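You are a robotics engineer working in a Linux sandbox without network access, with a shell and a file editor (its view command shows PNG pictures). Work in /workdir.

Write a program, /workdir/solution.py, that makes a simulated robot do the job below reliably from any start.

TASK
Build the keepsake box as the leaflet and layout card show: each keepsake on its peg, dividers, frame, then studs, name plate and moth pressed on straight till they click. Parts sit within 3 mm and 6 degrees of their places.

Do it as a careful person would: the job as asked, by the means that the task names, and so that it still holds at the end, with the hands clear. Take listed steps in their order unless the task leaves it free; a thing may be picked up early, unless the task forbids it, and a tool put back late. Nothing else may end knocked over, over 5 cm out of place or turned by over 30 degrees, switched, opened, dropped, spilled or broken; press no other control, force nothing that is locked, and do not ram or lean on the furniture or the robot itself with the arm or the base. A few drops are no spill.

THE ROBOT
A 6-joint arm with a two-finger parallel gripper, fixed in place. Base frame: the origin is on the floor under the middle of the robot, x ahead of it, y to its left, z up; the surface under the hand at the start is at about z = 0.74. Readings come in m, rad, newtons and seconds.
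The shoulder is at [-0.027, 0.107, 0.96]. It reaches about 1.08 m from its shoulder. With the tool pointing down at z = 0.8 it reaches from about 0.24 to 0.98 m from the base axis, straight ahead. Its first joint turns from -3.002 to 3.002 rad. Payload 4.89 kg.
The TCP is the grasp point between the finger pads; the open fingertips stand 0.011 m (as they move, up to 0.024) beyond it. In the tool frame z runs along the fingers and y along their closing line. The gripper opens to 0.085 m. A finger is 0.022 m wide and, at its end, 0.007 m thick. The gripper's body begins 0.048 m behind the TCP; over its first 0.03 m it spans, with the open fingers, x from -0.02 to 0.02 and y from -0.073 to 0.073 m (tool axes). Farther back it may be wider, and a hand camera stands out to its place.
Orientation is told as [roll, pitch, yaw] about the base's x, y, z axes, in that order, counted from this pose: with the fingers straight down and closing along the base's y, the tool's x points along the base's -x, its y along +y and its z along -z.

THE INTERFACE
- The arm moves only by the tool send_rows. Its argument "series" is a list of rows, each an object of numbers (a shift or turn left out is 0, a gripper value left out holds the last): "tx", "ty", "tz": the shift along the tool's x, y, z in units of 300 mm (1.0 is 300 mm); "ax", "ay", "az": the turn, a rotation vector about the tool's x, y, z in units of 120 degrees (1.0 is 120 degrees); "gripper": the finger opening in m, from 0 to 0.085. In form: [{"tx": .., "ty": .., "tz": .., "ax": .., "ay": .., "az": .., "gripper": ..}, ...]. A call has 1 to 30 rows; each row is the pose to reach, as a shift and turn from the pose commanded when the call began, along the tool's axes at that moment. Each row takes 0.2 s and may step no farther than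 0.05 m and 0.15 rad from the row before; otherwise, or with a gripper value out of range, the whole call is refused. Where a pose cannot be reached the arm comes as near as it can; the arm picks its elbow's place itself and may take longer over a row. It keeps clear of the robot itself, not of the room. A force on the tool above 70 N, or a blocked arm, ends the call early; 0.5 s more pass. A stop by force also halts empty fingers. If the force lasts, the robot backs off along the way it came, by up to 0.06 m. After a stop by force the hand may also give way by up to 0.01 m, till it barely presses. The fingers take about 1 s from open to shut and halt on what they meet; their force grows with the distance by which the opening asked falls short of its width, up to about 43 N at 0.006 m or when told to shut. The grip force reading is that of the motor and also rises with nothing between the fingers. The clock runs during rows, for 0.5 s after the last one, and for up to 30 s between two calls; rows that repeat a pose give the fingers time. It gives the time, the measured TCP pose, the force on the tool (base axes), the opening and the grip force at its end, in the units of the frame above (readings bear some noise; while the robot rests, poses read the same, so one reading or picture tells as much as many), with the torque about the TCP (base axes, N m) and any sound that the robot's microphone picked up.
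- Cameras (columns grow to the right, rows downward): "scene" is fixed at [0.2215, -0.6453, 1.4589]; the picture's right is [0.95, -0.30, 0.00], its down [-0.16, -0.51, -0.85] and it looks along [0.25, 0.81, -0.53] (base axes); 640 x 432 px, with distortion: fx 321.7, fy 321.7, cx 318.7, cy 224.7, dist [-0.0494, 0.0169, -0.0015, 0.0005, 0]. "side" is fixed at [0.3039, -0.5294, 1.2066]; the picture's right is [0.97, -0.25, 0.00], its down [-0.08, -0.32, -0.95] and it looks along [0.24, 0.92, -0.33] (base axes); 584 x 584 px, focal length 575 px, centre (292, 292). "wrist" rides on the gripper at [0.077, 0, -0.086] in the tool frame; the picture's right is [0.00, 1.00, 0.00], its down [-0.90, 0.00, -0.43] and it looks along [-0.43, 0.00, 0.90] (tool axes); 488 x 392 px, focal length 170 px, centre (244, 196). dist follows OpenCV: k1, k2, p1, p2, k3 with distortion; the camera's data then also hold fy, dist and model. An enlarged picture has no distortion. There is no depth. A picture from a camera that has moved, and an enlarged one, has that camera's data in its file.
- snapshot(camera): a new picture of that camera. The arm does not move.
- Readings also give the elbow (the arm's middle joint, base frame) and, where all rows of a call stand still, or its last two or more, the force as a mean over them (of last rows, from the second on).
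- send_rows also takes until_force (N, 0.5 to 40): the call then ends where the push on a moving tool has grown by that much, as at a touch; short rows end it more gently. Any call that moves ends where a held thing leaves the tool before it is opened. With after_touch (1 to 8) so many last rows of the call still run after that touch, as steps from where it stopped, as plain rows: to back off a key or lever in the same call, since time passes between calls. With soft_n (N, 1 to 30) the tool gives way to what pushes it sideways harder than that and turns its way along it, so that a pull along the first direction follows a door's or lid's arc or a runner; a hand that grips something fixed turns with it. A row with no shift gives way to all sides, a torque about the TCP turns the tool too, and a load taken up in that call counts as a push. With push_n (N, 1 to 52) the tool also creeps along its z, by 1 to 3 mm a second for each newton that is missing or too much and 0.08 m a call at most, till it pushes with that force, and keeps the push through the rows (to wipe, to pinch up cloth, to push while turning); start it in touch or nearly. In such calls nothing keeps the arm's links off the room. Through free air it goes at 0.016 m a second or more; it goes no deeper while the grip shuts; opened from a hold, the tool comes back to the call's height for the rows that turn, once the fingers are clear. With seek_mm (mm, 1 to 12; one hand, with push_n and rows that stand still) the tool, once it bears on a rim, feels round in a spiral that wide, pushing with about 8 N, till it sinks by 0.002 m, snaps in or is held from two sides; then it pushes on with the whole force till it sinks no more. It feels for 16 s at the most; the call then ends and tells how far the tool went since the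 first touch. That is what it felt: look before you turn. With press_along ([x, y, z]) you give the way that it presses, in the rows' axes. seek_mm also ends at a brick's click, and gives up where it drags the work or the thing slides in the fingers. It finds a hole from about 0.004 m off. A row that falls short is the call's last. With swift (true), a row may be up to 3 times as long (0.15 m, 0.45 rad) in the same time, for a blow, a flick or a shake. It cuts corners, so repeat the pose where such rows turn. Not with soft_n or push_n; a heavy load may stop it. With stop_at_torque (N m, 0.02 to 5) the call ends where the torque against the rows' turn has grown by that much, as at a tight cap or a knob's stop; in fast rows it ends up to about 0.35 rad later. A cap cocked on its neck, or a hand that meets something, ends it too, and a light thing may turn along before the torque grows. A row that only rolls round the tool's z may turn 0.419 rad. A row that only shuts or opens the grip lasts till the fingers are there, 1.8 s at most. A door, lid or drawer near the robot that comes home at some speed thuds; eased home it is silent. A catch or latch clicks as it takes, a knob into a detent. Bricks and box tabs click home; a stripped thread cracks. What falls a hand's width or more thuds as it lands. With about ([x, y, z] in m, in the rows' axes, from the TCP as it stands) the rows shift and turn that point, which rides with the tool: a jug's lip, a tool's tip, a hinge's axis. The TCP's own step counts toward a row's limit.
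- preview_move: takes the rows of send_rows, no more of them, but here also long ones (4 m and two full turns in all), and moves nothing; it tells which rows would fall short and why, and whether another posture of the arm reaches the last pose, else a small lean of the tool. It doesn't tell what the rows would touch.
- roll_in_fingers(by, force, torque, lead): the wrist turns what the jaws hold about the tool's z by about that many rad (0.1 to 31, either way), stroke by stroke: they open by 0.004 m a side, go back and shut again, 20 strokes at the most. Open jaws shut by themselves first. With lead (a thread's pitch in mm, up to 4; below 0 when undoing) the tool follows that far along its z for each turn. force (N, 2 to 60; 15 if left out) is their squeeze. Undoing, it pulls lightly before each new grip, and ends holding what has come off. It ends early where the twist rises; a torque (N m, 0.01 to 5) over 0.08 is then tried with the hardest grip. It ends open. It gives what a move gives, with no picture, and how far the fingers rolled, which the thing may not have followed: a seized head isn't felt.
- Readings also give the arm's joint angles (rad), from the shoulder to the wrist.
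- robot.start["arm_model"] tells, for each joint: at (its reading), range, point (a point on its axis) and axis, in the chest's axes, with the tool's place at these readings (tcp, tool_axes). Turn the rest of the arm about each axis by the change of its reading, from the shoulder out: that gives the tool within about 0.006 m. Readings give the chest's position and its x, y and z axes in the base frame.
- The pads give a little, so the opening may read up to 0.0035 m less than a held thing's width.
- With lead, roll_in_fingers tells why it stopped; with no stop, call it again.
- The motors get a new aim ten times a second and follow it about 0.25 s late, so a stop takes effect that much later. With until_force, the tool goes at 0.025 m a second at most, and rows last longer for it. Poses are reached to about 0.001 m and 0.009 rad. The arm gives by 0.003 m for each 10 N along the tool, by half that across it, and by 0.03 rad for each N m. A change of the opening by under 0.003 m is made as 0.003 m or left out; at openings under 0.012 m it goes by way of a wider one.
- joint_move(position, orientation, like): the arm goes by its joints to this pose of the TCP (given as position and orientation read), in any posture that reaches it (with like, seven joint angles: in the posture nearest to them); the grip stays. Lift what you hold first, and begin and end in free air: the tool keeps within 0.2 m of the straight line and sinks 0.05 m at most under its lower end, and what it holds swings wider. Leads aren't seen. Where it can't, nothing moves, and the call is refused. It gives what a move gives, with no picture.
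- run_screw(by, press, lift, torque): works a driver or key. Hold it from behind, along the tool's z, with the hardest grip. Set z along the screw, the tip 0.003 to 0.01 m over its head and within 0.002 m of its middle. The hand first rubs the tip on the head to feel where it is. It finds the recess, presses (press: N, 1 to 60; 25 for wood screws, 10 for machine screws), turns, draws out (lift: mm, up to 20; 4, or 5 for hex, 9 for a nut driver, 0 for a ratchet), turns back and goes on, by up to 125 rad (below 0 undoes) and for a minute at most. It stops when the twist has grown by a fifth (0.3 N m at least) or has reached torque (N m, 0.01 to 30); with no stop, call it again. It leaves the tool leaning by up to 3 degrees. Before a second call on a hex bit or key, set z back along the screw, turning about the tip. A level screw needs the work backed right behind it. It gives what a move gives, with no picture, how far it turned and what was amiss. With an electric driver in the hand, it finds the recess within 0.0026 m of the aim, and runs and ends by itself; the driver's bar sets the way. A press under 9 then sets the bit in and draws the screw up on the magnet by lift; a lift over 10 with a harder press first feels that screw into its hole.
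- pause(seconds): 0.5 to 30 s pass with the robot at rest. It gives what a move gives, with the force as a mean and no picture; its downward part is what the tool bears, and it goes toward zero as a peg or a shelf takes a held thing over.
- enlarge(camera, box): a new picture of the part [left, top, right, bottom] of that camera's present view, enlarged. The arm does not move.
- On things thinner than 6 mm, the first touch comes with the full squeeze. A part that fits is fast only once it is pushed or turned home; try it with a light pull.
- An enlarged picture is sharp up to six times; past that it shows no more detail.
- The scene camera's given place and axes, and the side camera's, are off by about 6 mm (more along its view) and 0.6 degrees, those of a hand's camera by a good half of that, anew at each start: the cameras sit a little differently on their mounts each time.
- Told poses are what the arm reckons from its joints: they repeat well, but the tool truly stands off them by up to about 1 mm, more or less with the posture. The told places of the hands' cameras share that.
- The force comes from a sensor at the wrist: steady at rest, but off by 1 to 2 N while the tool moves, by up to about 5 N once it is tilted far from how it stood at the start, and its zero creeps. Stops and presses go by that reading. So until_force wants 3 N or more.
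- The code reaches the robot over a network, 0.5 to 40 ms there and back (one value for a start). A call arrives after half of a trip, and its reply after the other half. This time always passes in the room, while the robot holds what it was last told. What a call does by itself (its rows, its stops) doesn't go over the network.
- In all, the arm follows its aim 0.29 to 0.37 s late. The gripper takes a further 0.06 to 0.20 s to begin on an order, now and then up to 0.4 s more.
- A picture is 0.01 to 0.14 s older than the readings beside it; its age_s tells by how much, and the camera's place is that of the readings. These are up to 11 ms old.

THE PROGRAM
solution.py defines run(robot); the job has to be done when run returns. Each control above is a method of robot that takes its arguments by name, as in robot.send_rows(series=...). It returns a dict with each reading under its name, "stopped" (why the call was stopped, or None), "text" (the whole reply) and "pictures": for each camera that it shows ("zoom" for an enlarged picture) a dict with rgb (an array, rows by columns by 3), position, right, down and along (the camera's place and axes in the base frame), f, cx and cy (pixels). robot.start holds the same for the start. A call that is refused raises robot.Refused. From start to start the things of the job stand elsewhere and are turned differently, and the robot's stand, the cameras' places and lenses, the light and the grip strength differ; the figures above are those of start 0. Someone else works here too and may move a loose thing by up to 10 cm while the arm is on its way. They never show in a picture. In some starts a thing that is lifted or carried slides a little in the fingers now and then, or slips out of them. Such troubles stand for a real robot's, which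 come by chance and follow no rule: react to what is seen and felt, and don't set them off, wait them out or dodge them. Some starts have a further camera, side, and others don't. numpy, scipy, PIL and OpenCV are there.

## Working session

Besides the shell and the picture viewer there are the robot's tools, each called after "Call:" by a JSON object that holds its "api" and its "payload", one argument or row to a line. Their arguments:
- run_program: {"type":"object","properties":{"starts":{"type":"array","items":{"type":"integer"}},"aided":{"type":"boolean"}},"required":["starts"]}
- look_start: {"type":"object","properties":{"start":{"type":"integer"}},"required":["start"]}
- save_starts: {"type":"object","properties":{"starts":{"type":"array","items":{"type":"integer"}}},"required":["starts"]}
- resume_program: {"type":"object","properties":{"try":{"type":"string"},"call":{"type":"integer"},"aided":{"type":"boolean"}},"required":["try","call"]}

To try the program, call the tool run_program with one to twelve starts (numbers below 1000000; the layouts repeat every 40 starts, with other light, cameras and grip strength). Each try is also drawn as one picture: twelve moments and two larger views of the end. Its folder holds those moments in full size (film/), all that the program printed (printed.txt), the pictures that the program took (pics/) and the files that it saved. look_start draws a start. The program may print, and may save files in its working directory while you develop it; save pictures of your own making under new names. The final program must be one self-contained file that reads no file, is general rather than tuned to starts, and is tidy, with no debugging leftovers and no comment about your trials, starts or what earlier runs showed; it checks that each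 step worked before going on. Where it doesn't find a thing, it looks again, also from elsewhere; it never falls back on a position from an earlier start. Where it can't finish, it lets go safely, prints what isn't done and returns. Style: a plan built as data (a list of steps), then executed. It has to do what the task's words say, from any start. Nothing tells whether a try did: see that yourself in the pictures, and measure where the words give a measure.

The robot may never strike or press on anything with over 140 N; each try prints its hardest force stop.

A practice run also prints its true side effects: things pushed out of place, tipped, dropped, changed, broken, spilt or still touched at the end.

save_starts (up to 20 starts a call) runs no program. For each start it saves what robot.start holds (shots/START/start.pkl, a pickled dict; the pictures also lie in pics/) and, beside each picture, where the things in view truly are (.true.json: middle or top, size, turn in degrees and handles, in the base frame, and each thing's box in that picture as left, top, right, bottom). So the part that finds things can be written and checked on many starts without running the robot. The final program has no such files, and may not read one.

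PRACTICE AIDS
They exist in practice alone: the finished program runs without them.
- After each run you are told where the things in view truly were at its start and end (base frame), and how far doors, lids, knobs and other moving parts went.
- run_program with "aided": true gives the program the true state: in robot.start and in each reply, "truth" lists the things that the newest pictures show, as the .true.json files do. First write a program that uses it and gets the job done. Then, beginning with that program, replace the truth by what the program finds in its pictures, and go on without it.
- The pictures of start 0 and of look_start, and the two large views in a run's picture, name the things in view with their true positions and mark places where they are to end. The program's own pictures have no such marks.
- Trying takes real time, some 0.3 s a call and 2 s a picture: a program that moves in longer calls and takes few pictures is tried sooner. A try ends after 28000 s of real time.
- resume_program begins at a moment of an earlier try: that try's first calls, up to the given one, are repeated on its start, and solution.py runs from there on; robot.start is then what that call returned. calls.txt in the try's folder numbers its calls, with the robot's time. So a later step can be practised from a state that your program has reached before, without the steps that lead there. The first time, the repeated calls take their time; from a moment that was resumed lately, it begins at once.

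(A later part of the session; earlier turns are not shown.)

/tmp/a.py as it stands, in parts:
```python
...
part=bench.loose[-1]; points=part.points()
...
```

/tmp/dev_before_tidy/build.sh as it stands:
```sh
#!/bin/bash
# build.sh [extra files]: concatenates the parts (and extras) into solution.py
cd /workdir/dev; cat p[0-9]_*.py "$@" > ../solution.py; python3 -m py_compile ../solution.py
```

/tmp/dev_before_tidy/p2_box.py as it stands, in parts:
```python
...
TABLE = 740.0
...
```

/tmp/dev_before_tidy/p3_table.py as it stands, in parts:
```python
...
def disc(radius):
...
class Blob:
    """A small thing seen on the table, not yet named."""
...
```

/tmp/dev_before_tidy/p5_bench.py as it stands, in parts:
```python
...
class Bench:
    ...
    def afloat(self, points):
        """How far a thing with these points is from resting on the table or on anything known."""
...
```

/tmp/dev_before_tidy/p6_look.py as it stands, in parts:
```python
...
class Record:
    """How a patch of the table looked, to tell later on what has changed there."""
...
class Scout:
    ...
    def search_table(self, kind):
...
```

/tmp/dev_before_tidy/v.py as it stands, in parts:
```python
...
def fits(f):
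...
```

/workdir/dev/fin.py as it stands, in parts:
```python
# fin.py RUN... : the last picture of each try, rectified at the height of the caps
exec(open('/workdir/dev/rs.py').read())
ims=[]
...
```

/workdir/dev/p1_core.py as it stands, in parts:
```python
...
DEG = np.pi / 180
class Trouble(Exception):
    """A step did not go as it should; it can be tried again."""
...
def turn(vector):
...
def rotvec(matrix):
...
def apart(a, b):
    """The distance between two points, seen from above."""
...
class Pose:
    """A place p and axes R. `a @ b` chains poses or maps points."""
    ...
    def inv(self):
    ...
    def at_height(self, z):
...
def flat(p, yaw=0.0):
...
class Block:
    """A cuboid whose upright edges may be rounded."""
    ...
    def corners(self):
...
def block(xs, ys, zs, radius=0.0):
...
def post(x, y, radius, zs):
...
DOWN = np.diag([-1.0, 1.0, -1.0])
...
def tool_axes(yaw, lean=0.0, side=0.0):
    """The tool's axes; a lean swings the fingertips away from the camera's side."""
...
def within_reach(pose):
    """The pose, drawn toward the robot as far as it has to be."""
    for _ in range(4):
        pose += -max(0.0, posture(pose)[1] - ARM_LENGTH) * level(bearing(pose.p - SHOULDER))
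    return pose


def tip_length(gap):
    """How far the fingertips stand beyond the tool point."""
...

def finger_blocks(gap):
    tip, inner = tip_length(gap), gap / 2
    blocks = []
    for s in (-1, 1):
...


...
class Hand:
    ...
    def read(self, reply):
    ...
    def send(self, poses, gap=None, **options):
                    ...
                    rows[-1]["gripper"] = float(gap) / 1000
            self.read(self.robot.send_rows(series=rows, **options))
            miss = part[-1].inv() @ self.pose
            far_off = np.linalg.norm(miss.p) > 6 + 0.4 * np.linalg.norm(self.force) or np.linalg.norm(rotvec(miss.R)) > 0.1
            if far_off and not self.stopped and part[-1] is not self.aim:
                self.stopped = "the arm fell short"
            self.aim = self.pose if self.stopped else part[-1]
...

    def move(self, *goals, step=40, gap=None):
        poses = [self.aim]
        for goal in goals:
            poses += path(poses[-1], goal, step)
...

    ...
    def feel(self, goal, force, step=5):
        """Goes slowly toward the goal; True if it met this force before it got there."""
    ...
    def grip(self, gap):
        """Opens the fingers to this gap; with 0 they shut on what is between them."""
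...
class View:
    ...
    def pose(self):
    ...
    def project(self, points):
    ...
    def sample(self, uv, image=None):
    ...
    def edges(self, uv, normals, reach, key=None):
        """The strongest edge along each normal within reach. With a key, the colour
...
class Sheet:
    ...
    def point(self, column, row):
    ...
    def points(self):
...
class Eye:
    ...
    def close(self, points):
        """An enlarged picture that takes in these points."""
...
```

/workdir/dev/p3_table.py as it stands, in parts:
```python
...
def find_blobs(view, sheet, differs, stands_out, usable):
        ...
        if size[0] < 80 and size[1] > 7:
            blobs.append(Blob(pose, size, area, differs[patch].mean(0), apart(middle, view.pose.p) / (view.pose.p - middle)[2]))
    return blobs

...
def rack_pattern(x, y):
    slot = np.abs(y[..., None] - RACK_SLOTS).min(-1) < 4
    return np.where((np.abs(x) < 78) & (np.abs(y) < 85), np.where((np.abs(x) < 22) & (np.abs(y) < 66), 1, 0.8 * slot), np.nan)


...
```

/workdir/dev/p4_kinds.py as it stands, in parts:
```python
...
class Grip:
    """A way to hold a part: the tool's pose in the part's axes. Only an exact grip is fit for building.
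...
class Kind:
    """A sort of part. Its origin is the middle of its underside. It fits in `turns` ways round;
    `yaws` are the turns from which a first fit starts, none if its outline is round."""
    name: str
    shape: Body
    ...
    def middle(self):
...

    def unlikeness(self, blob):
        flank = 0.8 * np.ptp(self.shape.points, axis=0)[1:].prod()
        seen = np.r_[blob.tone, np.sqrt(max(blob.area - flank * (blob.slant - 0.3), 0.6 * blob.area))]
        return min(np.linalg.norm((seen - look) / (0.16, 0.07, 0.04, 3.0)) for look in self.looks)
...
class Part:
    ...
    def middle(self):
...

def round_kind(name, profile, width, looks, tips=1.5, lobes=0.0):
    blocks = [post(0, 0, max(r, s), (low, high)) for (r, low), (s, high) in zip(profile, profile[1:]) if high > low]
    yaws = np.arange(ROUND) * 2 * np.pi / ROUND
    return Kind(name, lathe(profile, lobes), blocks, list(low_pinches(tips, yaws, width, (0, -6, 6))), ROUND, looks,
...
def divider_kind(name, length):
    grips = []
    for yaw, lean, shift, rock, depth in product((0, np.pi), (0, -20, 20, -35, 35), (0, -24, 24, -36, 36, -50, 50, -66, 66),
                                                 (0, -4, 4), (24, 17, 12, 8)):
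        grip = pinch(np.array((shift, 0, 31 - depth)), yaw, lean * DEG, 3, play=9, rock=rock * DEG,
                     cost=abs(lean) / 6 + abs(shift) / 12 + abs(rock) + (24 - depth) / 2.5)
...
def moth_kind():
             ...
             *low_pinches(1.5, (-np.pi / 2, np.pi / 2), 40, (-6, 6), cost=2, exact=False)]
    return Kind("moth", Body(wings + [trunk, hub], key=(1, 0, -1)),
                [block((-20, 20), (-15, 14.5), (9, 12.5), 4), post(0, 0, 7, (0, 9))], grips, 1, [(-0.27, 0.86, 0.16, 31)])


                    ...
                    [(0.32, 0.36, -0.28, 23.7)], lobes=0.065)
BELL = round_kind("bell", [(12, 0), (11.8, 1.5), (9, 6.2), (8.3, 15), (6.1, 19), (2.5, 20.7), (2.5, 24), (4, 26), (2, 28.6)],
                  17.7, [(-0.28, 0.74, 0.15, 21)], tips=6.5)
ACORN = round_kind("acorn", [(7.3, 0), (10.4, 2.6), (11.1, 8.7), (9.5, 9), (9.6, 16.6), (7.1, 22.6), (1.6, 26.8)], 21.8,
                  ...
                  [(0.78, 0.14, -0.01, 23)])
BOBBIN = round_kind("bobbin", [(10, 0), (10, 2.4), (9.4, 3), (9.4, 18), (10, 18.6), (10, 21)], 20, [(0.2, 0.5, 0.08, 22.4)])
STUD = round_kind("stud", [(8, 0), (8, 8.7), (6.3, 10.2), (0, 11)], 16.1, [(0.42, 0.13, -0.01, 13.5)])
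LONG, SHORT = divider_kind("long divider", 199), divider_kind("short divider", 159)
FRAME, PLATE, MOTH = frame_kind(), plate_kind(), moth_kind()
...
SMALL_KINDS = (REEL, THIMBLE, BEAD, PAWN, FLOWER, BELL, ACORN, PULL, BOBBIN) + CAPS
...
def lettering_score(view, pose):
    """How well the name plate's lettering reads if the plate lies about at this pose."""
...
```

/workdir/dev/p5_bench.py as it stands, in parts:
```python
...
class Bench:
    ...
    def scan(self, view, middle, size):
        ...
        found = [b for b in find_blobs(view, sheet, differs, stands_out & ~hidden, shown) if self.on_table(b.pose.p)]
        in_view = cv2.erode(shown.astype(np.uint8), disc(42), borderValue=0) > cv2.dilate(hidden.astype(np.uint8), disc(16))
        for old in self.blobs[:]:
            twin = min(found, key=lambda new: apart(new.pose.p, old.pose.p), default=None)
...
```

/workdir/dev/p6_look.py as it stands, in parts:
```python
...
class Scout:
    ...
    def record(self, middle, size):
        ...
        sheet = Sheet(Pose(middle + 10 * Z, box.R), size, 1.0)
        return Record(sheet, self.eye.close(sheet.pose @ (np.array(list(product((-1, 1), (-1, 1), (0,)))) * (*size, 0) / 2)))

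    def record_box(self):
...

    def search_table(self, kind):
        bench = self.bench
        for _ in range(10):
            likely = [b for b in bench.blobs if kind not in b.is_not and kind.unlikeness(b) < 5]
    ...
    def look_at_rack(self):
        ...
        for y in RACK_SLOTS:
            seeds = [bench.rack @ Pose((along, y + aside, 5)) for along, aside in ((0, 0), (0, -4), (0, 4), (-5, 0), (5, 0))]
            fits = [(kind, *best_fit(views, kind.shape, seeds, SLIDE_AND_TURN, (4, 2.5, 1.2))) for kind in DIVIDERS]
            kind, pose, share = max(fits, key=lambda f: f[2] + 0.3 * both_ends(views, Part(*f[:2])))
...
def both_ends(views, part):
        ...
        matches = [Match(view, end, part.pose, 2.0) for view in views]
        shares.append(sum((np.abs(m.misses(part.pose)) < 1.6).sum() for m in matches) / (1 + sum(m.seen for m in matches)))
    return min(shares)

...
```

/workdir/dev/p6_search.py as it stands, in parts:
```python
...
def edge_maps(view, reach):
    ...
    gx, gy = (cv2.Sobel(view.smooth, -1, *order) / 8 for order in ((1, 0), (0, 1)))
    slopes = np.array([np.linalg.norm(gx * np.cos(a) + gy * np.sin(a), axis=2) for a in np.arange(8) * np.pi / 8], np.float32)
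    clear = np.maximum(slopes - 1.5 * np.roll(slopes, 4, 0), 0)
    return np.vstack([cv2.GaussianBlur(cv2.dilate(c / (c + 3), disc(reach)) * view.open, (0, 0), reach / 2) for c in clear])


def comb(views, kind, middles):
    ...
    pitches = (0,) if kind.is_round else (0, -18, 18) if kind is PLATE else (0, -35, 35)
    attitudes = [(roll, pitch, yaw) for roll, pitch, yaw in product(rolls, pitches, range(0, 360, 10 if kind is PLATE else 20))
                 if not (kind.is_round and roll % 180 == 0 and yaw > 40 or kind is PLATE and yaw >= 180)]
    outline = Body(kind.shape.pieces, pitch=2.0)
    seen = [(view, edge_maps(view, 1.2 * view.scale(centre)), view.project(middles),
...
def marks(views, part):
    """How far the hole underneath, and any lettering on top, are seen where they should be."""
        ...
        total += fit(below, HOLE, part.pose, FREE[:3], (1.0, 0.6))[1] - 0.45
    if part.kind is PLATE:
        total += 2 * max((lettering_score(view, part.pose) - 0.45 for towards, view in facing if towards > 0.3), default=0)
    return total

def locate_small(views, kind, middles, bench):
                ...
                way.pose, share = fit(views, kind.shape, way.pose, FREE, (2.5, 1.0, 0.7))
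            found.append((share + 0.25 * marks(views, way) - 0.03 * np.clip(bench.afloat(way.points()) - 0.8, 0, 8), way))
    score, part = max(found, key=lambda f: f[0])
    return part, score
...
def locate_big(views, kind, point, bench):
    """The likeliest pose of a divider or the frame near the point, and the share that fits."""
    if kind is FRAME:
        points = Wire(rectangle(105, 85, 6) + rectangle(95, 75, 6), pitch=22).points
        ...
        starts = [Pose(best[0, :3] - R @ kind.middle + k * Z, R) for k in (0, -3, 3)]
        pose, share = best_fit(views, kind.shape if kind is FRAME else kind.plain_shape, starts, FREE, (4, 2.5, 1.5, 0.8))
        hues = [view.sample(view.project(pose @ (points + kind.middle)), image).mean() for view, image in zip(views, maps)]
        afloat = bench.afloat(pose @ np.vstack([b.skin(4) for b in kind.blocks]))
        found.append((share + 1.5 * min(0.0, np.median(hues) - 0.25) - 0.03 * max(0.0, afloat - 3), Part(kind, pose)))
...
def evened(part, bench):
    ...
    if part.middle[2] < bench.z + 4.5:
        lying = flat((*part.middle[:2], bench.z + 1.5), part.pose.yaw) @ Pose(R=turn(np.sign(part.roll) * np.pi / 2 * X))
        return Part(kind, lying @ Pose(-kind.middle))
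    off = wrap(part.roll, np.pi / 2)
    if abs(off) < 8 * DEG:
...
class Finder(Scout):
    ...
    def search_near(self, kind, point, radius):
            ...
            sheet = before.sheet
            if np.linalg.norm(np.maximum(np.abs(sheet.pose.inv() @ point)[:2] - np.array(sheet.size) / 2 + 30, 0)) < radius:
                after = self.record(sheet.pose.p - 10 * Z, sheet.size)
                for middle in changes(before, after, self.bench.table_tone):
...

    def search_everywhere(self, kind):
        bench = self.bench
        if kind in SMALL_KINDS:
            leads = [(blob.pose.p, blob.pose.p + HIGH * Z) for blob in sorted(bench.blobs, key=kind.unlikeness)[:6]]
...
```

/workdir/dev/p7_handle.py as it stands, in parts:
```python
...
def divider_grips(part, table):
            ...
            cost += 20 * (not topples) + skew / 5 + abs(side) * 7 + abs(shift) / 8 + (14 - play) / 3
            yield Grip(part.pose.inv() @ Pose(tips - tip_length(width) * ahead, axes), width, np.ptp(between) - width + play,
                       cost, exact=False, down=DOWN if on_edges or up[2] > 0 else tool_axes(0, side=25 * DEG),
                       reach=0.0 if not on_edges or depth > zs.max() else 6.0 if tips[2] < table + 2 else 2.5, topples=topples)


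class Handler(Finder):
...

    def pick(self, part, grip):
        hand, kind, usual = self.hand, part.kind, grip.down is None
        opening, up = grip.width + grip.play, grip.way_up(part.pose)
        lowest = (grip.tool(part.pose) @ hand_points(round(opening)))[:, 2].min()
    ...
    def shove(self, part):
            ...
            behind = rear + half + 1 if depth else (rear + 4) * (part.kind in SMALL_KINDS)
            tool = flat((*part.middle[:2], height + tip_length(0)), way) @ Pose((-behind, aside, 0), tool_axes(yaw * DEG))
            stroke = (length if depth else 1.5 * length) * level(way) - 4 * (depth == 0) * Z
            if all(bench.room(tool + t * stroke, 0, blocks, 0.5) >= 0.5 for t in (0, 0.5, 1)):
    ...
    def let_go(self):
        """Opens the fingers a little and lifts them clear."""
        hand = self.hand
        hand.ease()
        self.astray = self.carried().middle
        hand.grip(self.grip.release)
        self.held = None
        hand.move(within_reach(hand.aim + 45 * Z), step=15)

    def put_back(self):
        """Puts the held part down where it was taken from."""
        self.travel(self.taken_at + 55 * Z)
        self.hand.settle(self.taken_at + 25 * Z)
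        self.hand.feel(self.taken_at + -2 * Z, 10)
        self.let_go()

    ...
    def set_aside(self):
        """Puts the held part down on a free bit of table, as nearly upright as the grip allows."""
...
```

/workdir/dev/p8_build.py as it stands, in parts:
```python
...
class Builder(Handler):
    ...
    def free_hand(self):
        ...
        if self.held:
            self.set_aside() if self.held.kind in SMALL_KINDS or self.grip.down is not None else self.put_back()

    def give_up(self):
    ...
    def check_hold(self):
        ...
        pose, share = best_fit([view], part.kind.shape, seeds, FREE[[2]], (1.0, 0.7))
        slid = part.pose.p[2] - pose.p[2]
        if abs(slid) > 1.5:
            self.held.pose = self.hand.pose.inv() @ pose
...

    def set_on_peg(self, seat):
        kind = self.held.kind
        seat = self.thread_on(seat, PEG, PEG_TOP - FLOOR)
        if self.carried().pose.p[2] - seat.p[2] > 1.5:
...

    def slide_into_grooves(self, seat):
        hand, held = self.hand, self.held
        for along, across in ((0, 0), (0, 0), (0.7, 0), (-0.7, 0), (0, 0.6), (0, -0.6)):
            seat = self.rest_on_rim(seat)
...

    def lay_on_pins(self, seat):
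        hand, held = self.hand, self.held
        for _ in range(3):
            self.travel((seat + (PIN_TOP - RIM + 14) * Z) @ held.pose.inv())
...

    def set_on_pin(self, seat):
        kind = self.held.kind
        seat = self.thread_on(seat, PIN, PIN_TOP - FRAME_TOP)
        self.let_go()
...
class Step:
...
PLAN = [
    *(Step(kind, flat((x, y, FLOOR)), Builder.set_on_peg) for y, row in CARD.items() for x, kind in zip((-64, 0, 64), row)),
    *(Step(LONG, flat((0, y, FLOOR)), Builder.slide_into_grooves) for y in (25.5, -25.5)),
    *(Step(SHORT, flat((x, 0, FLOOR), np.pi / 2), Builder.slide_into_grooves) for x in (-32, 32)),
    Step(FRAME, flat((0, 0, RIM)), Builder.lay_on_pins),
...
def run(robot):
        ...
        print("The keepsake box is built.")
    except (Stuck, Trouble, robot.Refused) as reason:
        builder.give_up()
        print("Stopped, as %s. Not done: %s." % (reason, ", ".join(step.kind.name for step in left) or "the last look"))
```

```bash
cd /workdir && python3 - <<'E'
def sub(p,a,b):
    p='/workdir/dev/'+p; s=open(p).read(); assert s.count(a)==1,(p,a,s.count(a)); open(p,'w').write(s.replace(a,b))
sub('p1_core.py','''            far_off = np.linalg.norm(miss.p) > 6 + 0.4 * np.linalg.norm(self.force) or np.linalg.norm(rotvec(miss.R)) > 0.1
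''','''            give = 6 + 0.4 * np.linalg.norm(self.force)
            far_off = np.linalg.norm(miss.p) > give or np.linalg.norm(rotvec(miss.R)) > 0.1
''')
sub('p1_core.py','''            self.read(self.robot.send_rows(series=rows, **options))
            miss''','''            try:
                self.read(self.robot.send_rows(series=rows, **options))
            except self.robot.Refused as reason:
                raise Trouble("a move was refused: %s" % reason) from reason
            miss''')
sub('p1_core.py','''    def move(self, *goals, step=40, gap=None):
''','''    def move(self, *goals, step=40, gap=None):
        """Goes straight from goal to goal, in rows of this length."""
''')
sub('p1_core.py','''def finger_blocks(gap):
''','''def finger_blocks(gap):
    """Both fingers at this opening, in the tool's axes."""
''')
sub('p3_table.py','''            blobs.append(Blob(pose, size, area, differs[patch].mean(0), apart(middle, view.pose.p) / (view.pose.p - middle)[2]))
''','''            slant = apart(middle, view.pose.p) / (view.pose.p - middle)[2]
            blobs.append(Blob(pose, size, area, differs[patch].mean(0), slant))
''')
sub('p3_table.py','''    return np.where((np.abs(x) < 78) & (np.abs(y) < 85), np.where((np.abs(x) < 22) & (np.abs(y) < 66), 1, 0.8 * slot), np.nan)
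''','''    base = (np.abs(x) < 22) & (np.abs(y) < 66)
    return np.where((np.abs(x) < 78) & (np.abs(y) < 85), np.where(base, 1, 0.8 * slot), np.nan)
''')
sub('p4_kinds.py','''    grips = []
    for yaw, lean, shift, rock, depth in product((0, np.pi), (0, -20, 20, -35, 35), (0, -24, 24, -36, 36, -50, 50, -66, 66),
                                                 (0, -4, 4), (24, 17, 12, 8)):
''','''    grips = []
    leans, shifts = (0, -20, 20, -35, 35), (0, -24, 24, -36, 36, -50, 50, -66, 66)
    for yaw, lean, shift, rock, depth in product((0, np.pi), leans, shifts, (0, -4, 4), (24, 17, 12, 8)):
''')
sub('p4_kinds.py','''    return Kind("moth", Body(wings + [trunk, hub], key=(1, 0, -1)),
                [block((-20, 20), (-15, 14.5), (9, 12.5), 4), post(0, 0, 7, (0, 9))], grips, 1, [(-0.27, 0.86, 0.16, 31)])
''','''    blocks = [block((-20, 20), (-15, 14.5), (9, 12.5), 4), post(0, 0, 7, (0, 9))]
    return Kind("moth", Body(wings + [trunk, hub], key=(1, 0, -1)), blocks, grips, 1, [(-0.27, 0.86, 0.16, 31)])
''')
sub('p4_kinds.py','''(2.5, 20.7), (2.5, 24), (4, 26), (2, 28.6)],
                  17.7, [(-0.28''','''(2.5, 20.7), (2.5, 24), (4, 26),
                           (2, 28.6)], 17.7, [(-0.28''')
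sub('p4_kinds.py','''(10, 21)], 20, [(0.2, 0.5''','''(10, 21)], 20,
                    [(0.2, 0.5''')
sub('p4_kinds.py','''def round_kind(name, profile, width, looks, tips=1.5, lobes=0.0):
''','''def round_kind(name, profile, width, looks, tips=1.5, lobes=0.0):
    """A turned part with this profile; it is this wide for fingertips that stop `tips` over the table."""
''')
sub('p4_kinds.py','''    """A sort of part. Its origin is the middle of its underside. It fits in `turns` ways round;
    `yaws` are the turns from which a first fit starts, none if its outline is round."""''',
'''    """A sort of part. Its origin is the middle of its underside. It fits in `turns` ways round;
    `looks` are its tones against the table and the root of its area from above; `yaws` are
    the turns from which a first fit starts, none if its outline is round."""''')
sub('p4_kinds.py','''    def unlikeness(self, blob):
''','''    def unlikeness(self, blob):
        """How little the blob's tones and size are like those of this kind."""
''')
sub('p5_bench.py','''        in_view = cv2.erode(shown.astype(np.uint8), disc(42), borderValue=0) > cv2.dilate(hidden.astype(np.uint8), disc(16))
''','''        well_inside = cv2.erode(shown.astype(np.uint8), disc(42), borderValue=0)
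        in_view = well_inside > cv2.dilate(hidden.astype(np.uint8), disc(16))
''')
sub('p6_look.py','''        return Record(sheet, self.eye.close(sheet.pose @ (np.array(list(product((-1, 1), (-1, 1), (0,)))) * (*size, 0) / 2)))
''','''        return Record(sheet, self.eye.close(Block(sheet.pose, np.array((*size, 0)) / 2).corners()))
''')
sub('p6_look.py','''            seeds = [bench.rack @ Pose((along, y + aside, 5)) for along, aside in ((0, 0), (0, -4), (0, 4), (-5, 0), (5, 0))]
''','''            seeds = [bench.rack @ Pose((dx, y + dy, 5)) for dx, dy in ((0, 0), (0, -4), (0, 4), (-5, 0), (5, 0))]
''')
sub('p6_look.py','''        shares.append(sum((np.abs(m.misses(part.pose)) < 1.6).sum() for m in matches) / (1 + sum(m.seen for m in matches)))
''','''        close = sum((np.abs(m.misses(part.pose)) < 1.6).sum() for m in matches)
        shares.append(close / (1 + sum(m.seen for m in matches)))
''')
sub('p6_look.py','''    def search_table(self, kind):
''','''    def search_table(self, kind):
        """Looks closely at the small things that are most like this kind, till one turns out to be it."""
''')
sub('p6_search.py','''    slopes = np.array([np.linalg.norm(gx * np.cos(a) + gy * np.sin(a), axis=2) for a in np.arange(8) * np.pi / 8], np.float32)
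''','''    angles = np.arange(8) * np.pi / 8
    slopes = np.array([np.linalg.norm(gx * np.cos(a) + gy * np.sin(a), axis=2) for a in angles], np.float32)
''')
sub('p6_search.py','''    return np.vstack([cv2.GaussianBlur(cv2.dilate(c / (c + 3), disc(reach)) * view.open, (0, 0), reach / 2) for c in clear])
''','''    maps = [cv2.dilate(c / (c + 3), disc(reach)) * view.open for c in clear]
    return np.vstack([cv2.GaussianBlur(image, (0, 0), reach / 2) for image in maps])
''')
sub('p6_search.py','''    attitudes = [(roll, pitch, yaw) for roll, pitch, yaw in product(rolls, pitches, range(0, 360, 10 if kind is PLATE else 20))
                 if not (kind.is_round and roll % 180 == 0 and yaw > 40 or kind is PLATE and yaw >= 180)]
''','''    yaws = range(0, 180, 10) if kind is PLATE else range(0, 360, 20)
    attitudes = [(roll, pitch, yaw) for roll, pitch, yaw in product(rolls, pitches, yaws)
                 if not (kind.is_round and roll % 180 == 0 and yaw > 40)]
''')
sub('p6_search.py','''    if part.kind is PLATE:
        total += 2 * max((lettering_score(view, part.pose) - 0.45 for towards, view in facing if towards > 0.3), default=0)
''','''    above = [view for towards, view in facing if towards > 0.3]
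    if above and part.kind is PLATE:
        total += 2 * (max(lettering_score(view, part.pose) for view in above) - 0.45)
''')
sub('p6_search.py','''            found.append((share + 0.25 * marks(views, way) - 0.03 * np.clip(bench.afloat(way.points()) - 0.8, 0, 8), way))
''','''            afloat = np.clip(bench.afloat(way.points()) - 0.8, 0, 8)
            found.append((share + 0.25 * marks(views, way) - 0.03 * afloat, way))
''')
sub('p6_search.py','''    for _ in range(4):
        trials = np.r_[point[:2], bench.z + 35, 0, 0, 0] + random.uniform(-1, 1, (24000, 6)) * (120, 120, 35, *spread, np.pi / 2)
''','''    middle, extent = np.r_[point[:2], bench.z + 35, 0, 0, 0], (120, 120, 35, *spread, np.pi / 2)
    shape = kind.shape if kind is FRAME else kind.plain_shape
    for _ in range(4):
        trials = middle + random.uniform(-1, 1, (24000, 6)) * extent
''')
sub('p6_search.py','''best_fit(views, kind.shape if kind is FRAME else kind.plain_shape, starts, FREE, (4, 2.5, 1.5, 0.8))
        hues = [view.sample(view.project(pose @ (points + kind.middle)), image).mean() for view, image in zip(views, maps)]
''','''best_fit(views, shape, starts, FREE, (4, 2.5, 1.5, 0.8))
        placed = pose @ (points + kind.middle)
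        hues = [view.sample(view.project(placed), image).mean() for view, image in zip(views, maps)]
''')
sub('p6_search.py','''    """The likeliest pose of a divider or the frame near the point, and the share that fits."""
''','''    """The likeliest pose of a divider or the frame near the point, and the share that fits. Many poses
    are tried against the hues in the views; the best of them are laid on the edges."""
''')
sub('p6_search.py','''        lying = flat((*part.middle[:2], bench.z + 1.5), part.pose.yaw) @ Pose(R=turn(np.sign(part.roll) * np.pi / 2 * X))
        return Part(kind, lying @ Pose(-kind.middle))
''','''        on_its_face = Pose(R=turn(np.sign(part.roll) * np.pi / 2 * X)) @ Pose(-kind.middle)
        return Part(kind, flat((*part.middle[:2], bench.z + 1.5), part.pose.yaw) @ on_its_face)
''')
sub('p6_search.py','''            if np.linalg.norm(np.maximum(np.abs(sheet.pose.inv() @ point)[:2] - np.array(sheet.size) / 2 + 30, 0)) < radius:
''','''            beyond = np.abs(sheet.pose.inv() @ point)[:2] - np.array(sheet.size) / 2 + 30
            if np.linalg.norm(np.maximum(beyond, 0)) < radius:
''')
sub('p6_search.py','''    def search_everywhere(self, kind):
''','''    def search_everywhere(self, kind):
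        """Searches the box and the whole table for a part that may lie anyhow."""
''')
sub('p7_handle.py','''            yield Grip(part.pose.inv() @ Pose(tips - tip_length(width) * ahead, axes), width, np.ptp(between) - width + play,
                       cost, exact=False, down=DOWN if on_edges or up[2] > 0 else tool_axes(0, side=25 * DEG),
                       reach=0.0 if not on_edges or depth > zs.max() else 6.0 if tips[2] < table + 2 else 2.5, topples=topples)
''','''            pose = part.pose.inv() @ Pose(tips - tip_length(width) * ahead, axes)
            down = DOWN if on_edges or up[2] > 0 else tool_axes(0, side=25 * DEG)
            reach = 0.0 if not on_edges or depth > zs.max() else 6.0 if tips[2] < table + 2 else 2.5
            yield Grip(pose, width, np.ptp(between) - width + play, cost, exact=False, down=down, reach=reach,
                       topples=topples)
''')
sub('p7_handle.py','''            tool = flat((*part.middle[:2], height + tip_length(0)), way) @ Pose((-behind, aside, 0), tool_axes(yaw * DEG))
''','''            tool = flat((*part.middle[:2], height), way) @ Pose((-behind, aside, tip_length(0)), tool_axes(yaw * DEG))
''')
sub('p7_handle.py','''    def pick(self, part, grip):
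''','''    def pick(self, part, grip):
        """Checks from just above that the part is still there, feels its way down, and takes it."""
''')
sub('p8_build.py','''    *(Step(kind, flat((x, y, FLOOR)), Builder.set_on_peg) for y, row in CARD.items() for x, kind in zip((-64, 0, 64), row)),
''','''    *(Step(kind, flat((x, y, FLOOR)), Builder.set_on_peg)
      for y, row in CARD.items() for x, kind in zip((-64, 0, 64), row)),
''')
sub('p8_build.py','''            self.set_aside() if self.held.kind in SMALL_KINDS or self.grip.down is not None else self.put_back()
''','''            put_down = self.set_aside if self.held.kind in SMALL_KINDS or self.grip.down is not None else self.put_back
            put_down()
''')
sub('p8_build.py','''    def set_on_peg(self, seat):
''','''    def set_on_peg(self, seat):
        """Puts the held keepsake down over its peg."""
''')
sub('p8_build.py','''    def slide_into_grooves(self, seat):
''','''    def slide_into_grooves(self, seat):
        """Lowers the held divider into its grooves; it is in once it has gone down to the floor."""
''')
sub('p8_build.py','''    def lay_on_pins(self, seat):
''','''    def lay_on_pins(self, seat):
        """Measures the frame in the fingers and lowers it over the six pins."""
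''')
sub('p8_build.py','''    def set_on_pin(self, seat):
''','''    def set_on_pin(self, seat):
        """Leaves the held stud, name plate or moth sitting on its pin."""
''')
sub('p8_build.py','''    except (Stuck, Trouble, robot.Refused) as reason:
        builder.give_up()
        print("Stopped, as %s. Not done: %s." % (reason, ", ".join(step.kind.name for step in left) or "the last look"))
''','''    except Exception as reason:
        builder.give_up()
        names = ", ".join(step.kind.name for step in left)
        print("Stopped, as %s. Not done: %s." % (reason, names or "taking the hand away"))
''')
E
awk 'length>120{print FILENAME":"FNR": "$0}' dev/p[0-9]_*.py | sed 's/dev\///'; bash dev/build.sh; python3 - <<'E'
import ast,re,collections
s=open('/workdir/solution.py').read(); t=ast.parse(s)
words=collections.Counter(re.findall(r'[A-Za-z_]\w*',s))
names=set()
for n in ast.walk(t):
    if isinstance(n,(ast.FunctionDef,ast.ClassDef)): names.add(n.name)
    if isinstance(n,ast.Name) and isinstance(n.ctx,ast.Store): names.add(n.id)
    if isinstance(n,ast.Attribute) and isinstance(n.ctx,ast.Store): names.add(n.attr)
    if isinstance(n,ast.arg): names.add(n.arg)
    if isinstance(n,ast.alias): names.add(n.asname or n.name)
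print([n for n in names if words[n]<2])
for f in ast.walk(t):
    if isinstance(f,ast.FunctionDef):
        st={n.id for n in ast.walk(f) if isinstance(n,ast.Name) and isinstance(n.ctx,ast.Store)}|{a.arg for a in f.args.args}
        ld={n.id for n in ast.walk(f) if isinstance(n,ast.Name) and isinstance(n.ctx,ast.Load)}
        if st-ld-{'_','self'}: print(f.name,st-ld-{'_','self'})
print(len(s.splitlines()))
E
```

```text
['__matmul__', '__add__']
pick {'kind'}
check_hold {'share'}
2206
```

```bash
cd /workdir && for f in runs/03[45]_start*; do awk '/== STEP/{k=$5} /check_hold</&&/share/{for(i=1;i<=NF;i++) if($i=="share" && $(i+1)<0.5) printf "%s:%s(%s) ",k,$(i+1),$(i+5)}' $f/log.txt; done; echo; python3 - <<'E'
def sub(p,a,b):
    p='/workdir/dev/'+p; s=open(p).read(); assert s.count(a)==1,(p,a,s.count(a)); open(p,'w').write(s.replace(a,b))
sub('p7_handle.py','''        hand, kind, usual = self.hand, part.kind, grip.down is None
        opening,''','''        hand, usual = self.hand, grip.down is None
        opening,''')
sub('p8_build.py','''        slid = part.pose.p[2] - pose.p[2]
''','''        slid = part.pose.p[2] - pose.p[2] if share > 0.2 else 0.0
''')
sub('p8_build.py','''        hand = self.hand
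        for way in (self.free_hand, self.lower_and_open):
            with suppress(Trouble, hand.robot.Refused):
                if self.bench:
                    way()
        with suppress(Trouble, hand.robot.Refused):
            hand.move(within_reach(hand.aim.at_height(max(hand.aim.p[2], TABLE + 250))))

    def lower_and_open(self):
        if self.held:
            self.hand.feel(self.hand.aim.at_height(self.bench.z), 4)
            self.let_go()
''','''        hand = self.hand
        if self.held:
            with suppress(Exception):
                self.free_hand()
        if self.held:
            with suppress(Trouble):
                hand.feel(hand.aim.at_height(self.bench.z), 4)
                self.let_go()
        with suppress(Trouble):
            hand.move(within_reach(hand.aim.at_height(max(hand.aim.p[2], TABLE + 250))))
''')
E
bash dev/build.sh shim.py
```

```text
moth:0.46(-0.) moth:0.44(0.) acorn:0.16(0.) moth:0.38(-0.) acorn:0.38(-0.04) acorn:0.45(11.77]) flower:0.27(0.) name:0.49(0.36]) moth:0.45(0.42]) 
```

Call:
{"api": "run_program", "payload": {
  "starts": [83,86,87,89,90,91,92,98]
}}

```text
start 83: the program ran to its end; ended at 995 s after 720 calls; force stops 0; side effects: none; picture: runs/036_start83/film.png
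truly, at the start (base frame, m): long divider middle [0.876, 0.294, 0.76], turned -45.0 degrees; short divider middle [0.851, 0.269, 0.76], turned -45.0 degrees; long divider middle [0.925, 0.343, 0.76], turned -45.0 degrees; short divider middle [0.901, 0.319, 0.76], turned -45.0 degrees; red thread reel middle [0.856, 0.104, 0.754], turned -33.0 degrees; silver thimble middle [0.735, 0.248, 0.752], turned -71.0 degrees; blue melon bead middle [0.643, 0.203, 0.75], turned 45.0 degrees; chess pawn middle [0.81, 0.405, 0.755], turned -53.0 degrees; clay flower middle [0.83, 0.167, 0.751], turned 134.0 degrees; brass bell middle [0.722, 0.138, 0.754], turned 12.0 degrees; wooden acorn middle [0.551, 0.256, 0.754], turned -87.0 degrees; china drawer pull middle [0.822, 0.481, 0.752], turned -111.0 degrees; green thread bobbin middle [0.698, 0.216, 0.75], turned 17.0 degrees; face frame middle [0.356, 0.638, 0.746], turned 135.0 degrees; corner stud middle [0.422, 0.433, 0.745], turned -141.0 degrees; corner stud middle [0.528, 0.772, 0.745], turned -45.0 degrees
truly, at the end (base frame, m): long divider middle [0.636, 0.426, 0.761], turned -45.0 degrees; short divider middle [0.596, 0.43, 0.761], turned 45.0 degrees; long divider middle [0.6, 0.389, 0.761], turned 135.0 degrees; short divider middle [0.641, 0.385, 0.761], turned 45.0 degrees; red thread reel middle [0.609, 0.489, 0.76], turned 9.0 degrees; silver thimble middle [0.655, 0.444, 0.757], turned -45.0 degrees; blue melon bead middle [0.7, 0.399, 0.756], turned 78.0 degrees; chess pawn middle [0.573, 0.452, 0.76], turned -15.0 degrees; clay flower middle [0.619, 0.408, 0.757], turned 165.0 degrees; brass bell middle [0.664, 0.363, 0.76], turned -2.0 degrees; wooden acorn middle [0.537, 0.416, 0.759], turned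 -61.0 degrees; china drawer pull middle [0.583, 0.371, 0.758], turned -103.0 degrees; green thread bobbin middle [0.628, 0.326, 0.756], turned 44.0 degrees; face frame middle [0.618, 0.408, 0.784], turned -45.0 degrees; corner stud middle [0.633, 0.28, 0.796], turned 129.0 degrees; corner stud middle [0.491, 0.421, 0.796], turned 50.0 degrees
thimble: it is no longer where it was seen
The keepsake box is built.

start 86: the program ran to its end; ended at 1124 s after 763 calls; force stops 0; side effects: none; picture: runs/036_start86/film.png
truly, at the start (base frame, m): long divider middle [0.911, 0.329, 0.76], turned -45.0 degrees; short divider middle [0.887, 0.304, 0.76], turned -45.0 degrees; long divider middle [0.961, 0.378, 0.76], turned -45.0 degrees; short divider middle [0.936, 0.354, 0.76], turned -45.0 degrees; red thread reel middle [0.766, 0.192, 0.754], turned -61.0 degrees; silver thimble middle [0.835, 0.244, 0.752], turned -37.0 degrees; blue melon bead middle [0.817, 0.302, 0.75], turned -124.0 degrees; chess pawn middle [0.816, 0.159, 0.755], turned -178.0 degrees; clay flower middle [0.606, 0.272, 0.751], turned -84.0 degrees; brass bell middle [0.713, 0.226, 0.754], turned -151.0 degrees; wooden acorn middle [0.843, 0.12, 0.754], turned -113.0 degrees; china drawer pull middle [0.513, 0.403, 0.752], turned 28.0 degrees; green thread bobbin middle [0.854, 0.425, 0.75], turned 134.0 degrees; face frame middle [0.371, 0.656, 0.746], turned 143.0 degrees; corner stud middle [0.578, 0.567, 0.745], turned 170.0 degrees; corner stud middle [0.65, 0.63, 0.745], turned -129.0 degrees
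truly, at the end (base frame, m): long divider middle [0.672, 0.461, 0.761], turned -45.0 degrees; short divider middle [0.632, 0.465, 0.761], turned 45.0 degrees; long divider middle [0.637, 0.424, 0.761], turned 135.0 degrees; short divider middle [0.677, 0.42, 0.761], turned 45.0 degrees; red thread reel middle [0.646, 0.524, 0.76], turned -27.0 degrees; silver thimble middle [0.69, 0.479, 0.757], turned -10.0 degrees; blue melon bead middle [0.735, 0.433, 0.756], turned -81.0 degrees; chess pawn middle [0.609, 0.487, 0.76], turned -125.0 degrees; clay flower middle [0.654, 0.443, 0.757], turned -60.0 degrees; brass bell middle [0.7, 0.397, 0.76], turned 179.0 degrees; wooden acorn middle [0.574, 0.452, 0.759], turned -73.0 degrees; china drawer pull middle [0.619, 0.406, 0.758], turned 30.0 degrees; green thread bobbin middle [0.664, 0.361, 0.756], turned 56.0 degrees; face frame middle [0.655, 0.443, 0.784], turned -45.0 degrees; corner stud middle [0.669, 0.315, 0.796], turned 156.0 degrees; corner stud middle [0.782, 0.429, 0.796], turned 149.0 degrees
short divider: a move was stopped: the part slipped out
name plate: a move was stopped: the part slipped out
The keepsake box is built.

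start 87: the program ran to its end; ended at 1034 s after 729 calls; force stops 0; side effects: none; picture: runs/036_start87/film.png
truly, at the start (base frame, m): long divider middle [0.805, 0.364, 0.76], turned -45.0 degrees; short divider middle [0.781, 0.339, 0.76], turned -45.0 degrees; long divider middle [0.855, 0.414, 0.76], turned -45.0 degrees; short divider middle [0.83, 0.389, 0.76], turned -45.0 degrees; red thread reel middle [0.685, 0.363, 0.754], turned 157.0 degrees; silver thimble middle [0.95, 0.471, 0.752], turned 13.0 degrees; blue melon bead middle [0.413, 0.4, 0.75], turned -13.0 degrees; chess pawn middle [0.5, 0.315, 0.755], turned -139.0 degrees; clay flower middle [0.717, 0.163, 0.751], turned 110.0 degrees; brass bell middle [0.734, 0.242, 0.754], turned 163.0 degrees; wooden acorn middle [0.647, 0.248, 0.754], turned 142.0 degrees; china drawer pull middle [0.777, 0.129, 0.752], turned 33.0 degrees; green thread bobbin middle [0.833, 0.219, 0.75], turned -73.0 degrees; face frame middle [0.28, 0.653, 0.746], turned -36.0 degrees; corner stud middle [0.677, 0.57, 0.745], turned -4.0 degrees; corner stud middle [0.378, 0.451, 0.745], turned 22.0 degrees
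truly, at the end (base frame, m): long divider middle [0.566, 0.495, 0.761], turned -45.0 degrees; short divider middle [0.525, 0.499, 0.761], turned 45.0 degrees; long divider middle [0.529, 0.459, 0.761], turned 135.0 degrees; short divider middle [0.57, 0.454, 0.761], turned 45.0 degrees; red thread reel middle [0.539, 0.558, 0.76], turned -6.0 degrees; silver thimble middle [0.584, 0.513, 0.757], turned -11.0 degrees; blue melon bead middle [0.629, 0.468, 0.756], turned -5.0 degrees; chess pawn middle [0.503, 0.522, 0.76], turned -112.0 degrees; clay flower middle [0.548, 0.476, 0.757], turned 134.0 degrees; brass bell middle [0.592, 0.432, 0.76], turned 131.0 degrees; wooden acorn middle [0.466, 0.486, 0.759], turned 174.0 degrees; china drawer pull middle [0.511, 0.441, 0.758], turned 66.0 degrees; green thread bobbin middle [0.556, 0.395, 0.756], turned -49.0 degrees; face frame middle [0.547, 0.476, 0.784], turned 135.0 degrees; corner stud middle [0.675, 0.463, 0.796], turned -20.0 degrees; corner stud middle [0.561, 0.35, 0.796], turned -85.0 degrees
reel: a move was stopped: the part slipped out
The keepsake box is built.

start 89: the program ran to its end; ended at 952 s after 682 calls; force stops 0; side effects: none; picture: runs/036_start89/film.png
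truly, at the start (base frame, m): long divider middle [0.876, 0.365, 0.76], turned -45.0 degrees; short divider middle [0.851, 0.34, 0.76], turned -45.0 degrees; long divider middle [0.925, 0.414, 0.76], turned -45.0 degrees; short divider middle [0.901, 0.389, 0.76], turned -45.0 degrees; red thread reel middle [0.712, 0.23, 0.754], turned 111.0 degrees; silver thimble middle [0.833, 0.14, 0.752], turned 121.0 degrees; blue melon bead middle [0.517, 0.386, 0.75], turned 13.0 degrees; chess pawn middle [0.737, 0.292, 0.755], turned -143.0 degrees; clay flower middle [0.842, 0.23, 0.751], turned -81.0 degrees; brass bell middle [0.685, 0.333, 0.754], turned 168.0 degrees; wooden acorn middle [0.605, 0.262, 0.754], turned 3.0 degrees; china drawer pull middle [0.798, 0.476, 0.752], turned 58.0 degrees; green thread bobbin middle [0.643, 0.3, 0.75], turned 33.0 degrees; face frame middle [0.395, 0.632, 0.746], turned -46.0 degrees; corner stud middle [0.528, 0.737, 0.745], turned 172.0 degrees; corner stud middle [0.433, 0.808, 0.745], turned -42.0 degrees
truly, at the end (base frame, m): long divider middle [0.637, 0.495, 0.761], turned -45.0 degrees; short divider middle [0.597, 0.5, 0.761], turned 45.0 degrees; long divider middle [0.601, 0.459, 0.761], turned -45.0 degrees; short divider middle [0.642, 0.454, 0.761], turned 45.0 degrees; red thread reel middle [0.61, 0.559, 0.76], turned 155.0 degrees; silver thimble middle [0.655, 0.513, 0.757], turned 155.0 degrees; blue melon bead middle [0.701, 0.468, 0.756], turned 30.0 degrees; chess pawn middle [0.574, 0.522, 0.76], turned -104.0 degrees; clay flower middle [0.619, 0.478, 0.757], turned -60.0 degrees; brass bell middle [0.665, 0.432, 0.76], turned -168.0 degrees; wooden acorn middle [0.538, 0.487, 0.759], turned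 32.0 degrees; china drawer pull middle [0.583, 0.441, 0.758], turned 60.0 degrees; green thread bobbin middle [0.628, 0.396, 0.756], turned 3.0 degrees; face frame middle [0.619, 0.477, 0.784], turned 135.0 degrees; corner stud middle [0.746, 0.463, 0.796], turned 131.0 degrees; corner stud middle [0.605, 0.604, 0.796], turned -45.0 degrees
The keepsake box is built.

start 90: the program ran to its end; ended at 987 s after 704 calls; force stops 0; side effects: none; picture: runs/036_start90/film.png
truly, at the start (base frame, m): long divider middle [0.876, 0.293, 0.76], turned -45.0 degrees; short divider middle [0.851, 0.269, 0.76], turned -45.0 degrees; long divider middle [0.926, 0.343, 0.76], turned -45.0 degrees; short divider middle [0.901, 0.318, 0.76], turned -45.0 degrees; red thread reel middle [0.947, 0.391, 0.754], turned -125.0 degrees; silver thimble middle [0.856, 0.206, 0.752], turned -158.0 degrees; blue melon bead middle [0.433, 0.409, 0.75], turned -119.0 degrees; chess pawn middle [0.756, 0.058, 0.755], turned 76.0 degrees; clay flower middle [0.651, 0.23, 0.751], turned 143.0 degrees; brass bell middle [0.713, 0.266, 0.754], turned 48.0 degrees; wooden acorn middle [0.862, 0.097, 0.754], turned -21.0 degrees; china drawer pull middle [0.733, 0.48, 0.752], turned 127.0 degrees; green thread bobbin middle [0.795, 0.446, 0.75], turned 160.0 degrees; face frame middle [0.381, 0.547, 0.746], turned -138.0 degrees; corner stud middle [0.36, 0.759, 0.745], turned 53.0 degrees; corner stud middle [0.628, 0.58, 0.745], turned -159.0 degrees
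truly, at the end (base frame, m): long divider middle [0.636, 0.425, 0.761], turned -45.0 degrees; short divider middle [0.596, 0.429, 0.761], turned 45.0 degrees; long divider middle [0.6, 0.388, 0.761], turned -45.0 degrees; short divider middle [0.641, 0.384, 0.761], turned 45.0 degrees; red thread reel middle [0.609, 0.488, 0.76], turned -107.0 degrees; silver thimble middle [0.655, 0.443, 0.757], turned -138.0 degrees; blue melon bead middle [0.7, 0.398, 0.756], turned -101.0 degrees; chess pawn middle [0.573, 0.452, 0.76], turned 128.0 degrees; clay flower middle [0.619, 0.407, 0.757], turned -165.0 degrees; brass bell middle [0.664, 0.361, 0.76], turned 22.0 degrees; wooden acorn middle [0.537, 0.415, 0.759], turned 33.0 degrees; china drawer pull middle [0.582, 0.37, 0.758], turned 132.0 degrees; green thread bobbin middle [0.628, 0.325, 0.756], turned 160.0 degrees; face frame middle [0.619, 0.406, 0.784], turned 135.0 degrees; corner stud middle [0.604, 0.534, 0.796], turned 26.0 degrees; corner stud middle [0.491, 0.421, 0.796], turned -44.0 degrees
stud: a move was stopped: the part slipped out
The keepsake box is built.

start 91: the program ran to its end; ended at 986 s after 696 calls; force stops 0; side effects: none; picture: runs/036_start91/film.png
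truly, at the start (base frame, m): long divider middle [0.841, 0.329, 0.76], turned -45.0 degrees; short divider middle [0.816, 0.304, 0.76], turned -45.0 degrees; long divider middle [0.89, 0.378, 0.76], turned -45.0 degrees; short divider middle [0.865, 0.354, 0.76], turned -45.0 degrees; red thread reel middle [0.724, 0.323, 0.754], turned -180.0 degrees; silver thimble middle [0.967, 0.417, 0.752], turned 36.0 degrees; blue melon bead middle [0.77, 0.139, 0.75], turned 74.0 degrees; chess pawn middle [0.695, 0.264, 0.755], turned -21.0 degrees; clay flower middle [0.833, 0.167, 0.751], turned -140.0 degrees; brass bell middle [0.696, 0.523, 0.754], turned 70.0 degrees; wooden acorn middle [0.69, 0.198, 0.754], turned 1.0 degrees; china drawer pull middle [0.542, 0.276, 0.752], turned -37.0 degrees; green thread bobbin middle [0.898, 0.209, 0.75], turned 26.0 degrees; face frame middle [0.317, 0.579, 0.746], turned -52.0 degrees; corner stud middle [0.509, 0.631, 0.745], turned -33.0 degrees; corner stud middle [0.32, 0.797, 0.745], turned -107.0 degrees
truly, at the end (base frame, m): long divider middle [0.601, 0.461, 0.761], turned -45.0 degrees; short divider middle [0.561, 0.465, 0.761], turned 45.0 degrees; long divider middle [0.565, 0.425, 0.761], turned -45.0 degrees; short divider middle [0.606, 0.42, 0.761], turned 45.0 degrees; red thread reel middle [0.575, 0.524, 0.76], turned -145.0 degrees; silver thimble middle [0.62, 0.479, 0.757], turned 24.0 degrees; blue melon bead middle [0.665, 0.433, 0.756], turned 126.0 degrees; chess pawn middle [0.539, 0.488, 0.76], turned 14.0 degrees; clay flower middle [0.583, 0.443, 0.757], turned -106.0 degrees; brass bell middle [0.629, 0.397, 0.76], turned 27.0 degrees; wooden acorn middle [0.502, 0.452, 0.759],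 turned 43.0 degrees; china drawer pull middle [0.548, 0.407, 0.758], turned -16.0 degrees; green thread bobbin middle [0.592, 0.362, 0.756], turned 51.0 degrees; face frame middle [0.583, 0.443, 0.784], turned 135.0 degrees; corner stud middle [0.711, 0.429, 0.796], turned -68.0 degrees; corner stud middle [0.456, 0.457, 0.796], turned -20.0 degrees
The keepsake box is built.

start 92: the program ran to its end; ended at 1026 s after 731 calls; force stops 0; side effects: none; picture: runs/036_start92/film.png
truly, at the start (base frame, m): long divider middle [0.77, 0.329, 0.76], turned -45.0 degrees; short divider middle [0.745, 0.304, 0.76], turned -45.0 degrees; long divider middle [0.82, 0.378, 0.76], turned -45.0 degrees; short divider middle [0.795, 0.354, 0.76], turned -45.0 degrees; red thread reel middle [0.309, 0.454, 0.754], turned 146.0 degrees; silver thimble middle [0.464, 0.305, 0.752], turned -108.0 degrees; blue melon bead middle [0.671, 0.139, 0.75], turned -23.0 degrees; chess pawn middle [0.596, 0.209, 0.755], turned -93.0 degrees; clay flower middle [0.559, 0.238, 0.751], turned -61.0 degrees; brass bell middle [0.797, 0.192, 0.754], turned 86.0 degrees; wooden acorn middle [0.562, 0.163, 0.754], turned 57.0 degrees; china drawer pull middle [0.416, 0.348, 0.752], turned -85.0 degrees; green thread bobbin middle [0.637, 0.353, 0.75], turned 20.0 degrees; face frame middle [0.225, 0.637, 0.746], turned -43.0 degrees; corner stud middle [0.356, 0.876, 0.745], turned -167.0 degrees; corner stud middle [0.445, 0.655, 0.745], turned -148.0 degrees
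truly, at the end (base frame, m): long divider middle [0.53, 0.46, 0.761], turned -45.0 degrees; short divider middle [0.489, 0.465, 0.761], turned 45.0 degrees; long divider middle [0.494, 0.424, 0.761], turned -45.0 degrees; short divider middle [0.535, 0.419, 0.761], turned 45.0 degrees; red thread reel middle [0.503, 0.523, 0.76], turned 147.0 degrees; silver thimble middle [0.548, 0.478, 0.757], turned -105.0 degrees; blue melon bead middle [0.593, 0.433, 0.756], turned 25.0 degrees; chess pawn middle [0.467, 0.488, 0.76], turned -56.0 degrees; clay flower middle [0.512, 0.443, 0.757], turned -46.0 degrees; brass bell middle [0.558, 0.396, 0.76], turned 74.0 degrees; wooden acorn middle [0.431, 0.451, 0.759], turned 96.0 degrees; china drawer pull middle [0.476, 0.406, 0.758], turned -86.0 degrees; green thread bobbin middle [0.522, 0.361, 0.756], turned 80.0 degrees; face frame middle [0.513, 0.442, 0.784], turned 135.0 degrees; corner stud middle [0.385, 0.456, 0.796], turned -81.0 degrees; corner stud middle [0.526, 0.315, 0.796], turned 105.0 degrees
The keepsake box is built.

start 98: the program ran to its end; ended at 1030 s after 730 calls; force stops 0; side effects: none; picture: runs/036_start98/film.png
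truly, at the start (base frame, m): long divider middle [0.77, 0.4, 0.76], turned -45.0 degrees; short divider middle [0.745, 0.375, 0.76], turned -45.0 degrees; long divider middle [0.819, 0.449, 0.76], turned -45.0 degrees; short divider middle [0.795, 0.425, 0.76], turned -45.0 degrees; red thread reel middle [0.553, 0.326, 0.754], turned 29.0 degrees; silver thimble middle [0.659, 0.268, 0.752], turned -15.0 degrees; blue melon bead middle [0.459, 0.374, 0.75], turned 34.0 degrees; chess pawn middle [0.722, 0.23, 0.755], turned -21.0 degrees; clay flower middle [0.606, 0.383, 0.751], turned -140.0 degrees; brass bell middle [0.604, 0.305, 0.754], turned 170.0 degrees; wooden acorn middle [0.738, 0.3, 0.754], turned -88.0 degrees; china drawer pull middle [0.345, 0.467, 0.752], turned 27.0 degrees; green thread bobbin middle [0.647, 0.592, 0.75], turned -59.0 degrees; face frame middle [0.217, 0.733, 0.746], turned 121.0 degrees; corner stud middle [0.363, 0.816, 0.745], turned -126.0 degrees; corner stud middle [0.312, 0.909, 0.745], turned -56.0 degrees
truly, at the end (base frame, m): long divider middle [0.53, 0.532, 0.761], turned -45.0 degrees; short divider middle [0.49, 0.537, 0.761], turned 45.0 degrees; long divider middle [0.494, 0.496, 0.761], turned -45.0 degrees; short divider middle [0.535, 0.491, 0.761], turned 45.0 degrees; red thread reel middle [0.503, 0.595, 0.76], turned 68.0 degrees; silver thimble middle [0.549, 0.55, 0.757], turned 22.0 degrees; blue melon bead middle [0.594, 0.504, 0.756], turned 48.0 degrees; chess pawn middle [0.467, 0.559, 0.76], turned 13.0 degrees; clay flower middle [0.513, 0.514, 0.757], turned -90.0 degrees; brass bell middle [0.558, 0.468, 0.76], turned 132.0 degrees; wooden acorn middle [0.431, 0.523, 0.759], turned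 -56.0 degrees; china drawer pull middle [0.476, 0.478, 0.758], turned 14.0 degrees; green thread bobbin middle [0.522, 0.433, 0.756], turned -72.0 degrees; face frame middle [0.513, 0.514, 0.784], turned -45.0 degrees; corner stud middle [0.498, 0.641, 0.796], turned -129.0 degrees; corner stud middle [0.64, 0.5, 0.796], turned -89.0 degrees
reel: it is no longer where it was seen
short divider: a move was stopped: the part slipped out
The keepsake box is built.
```

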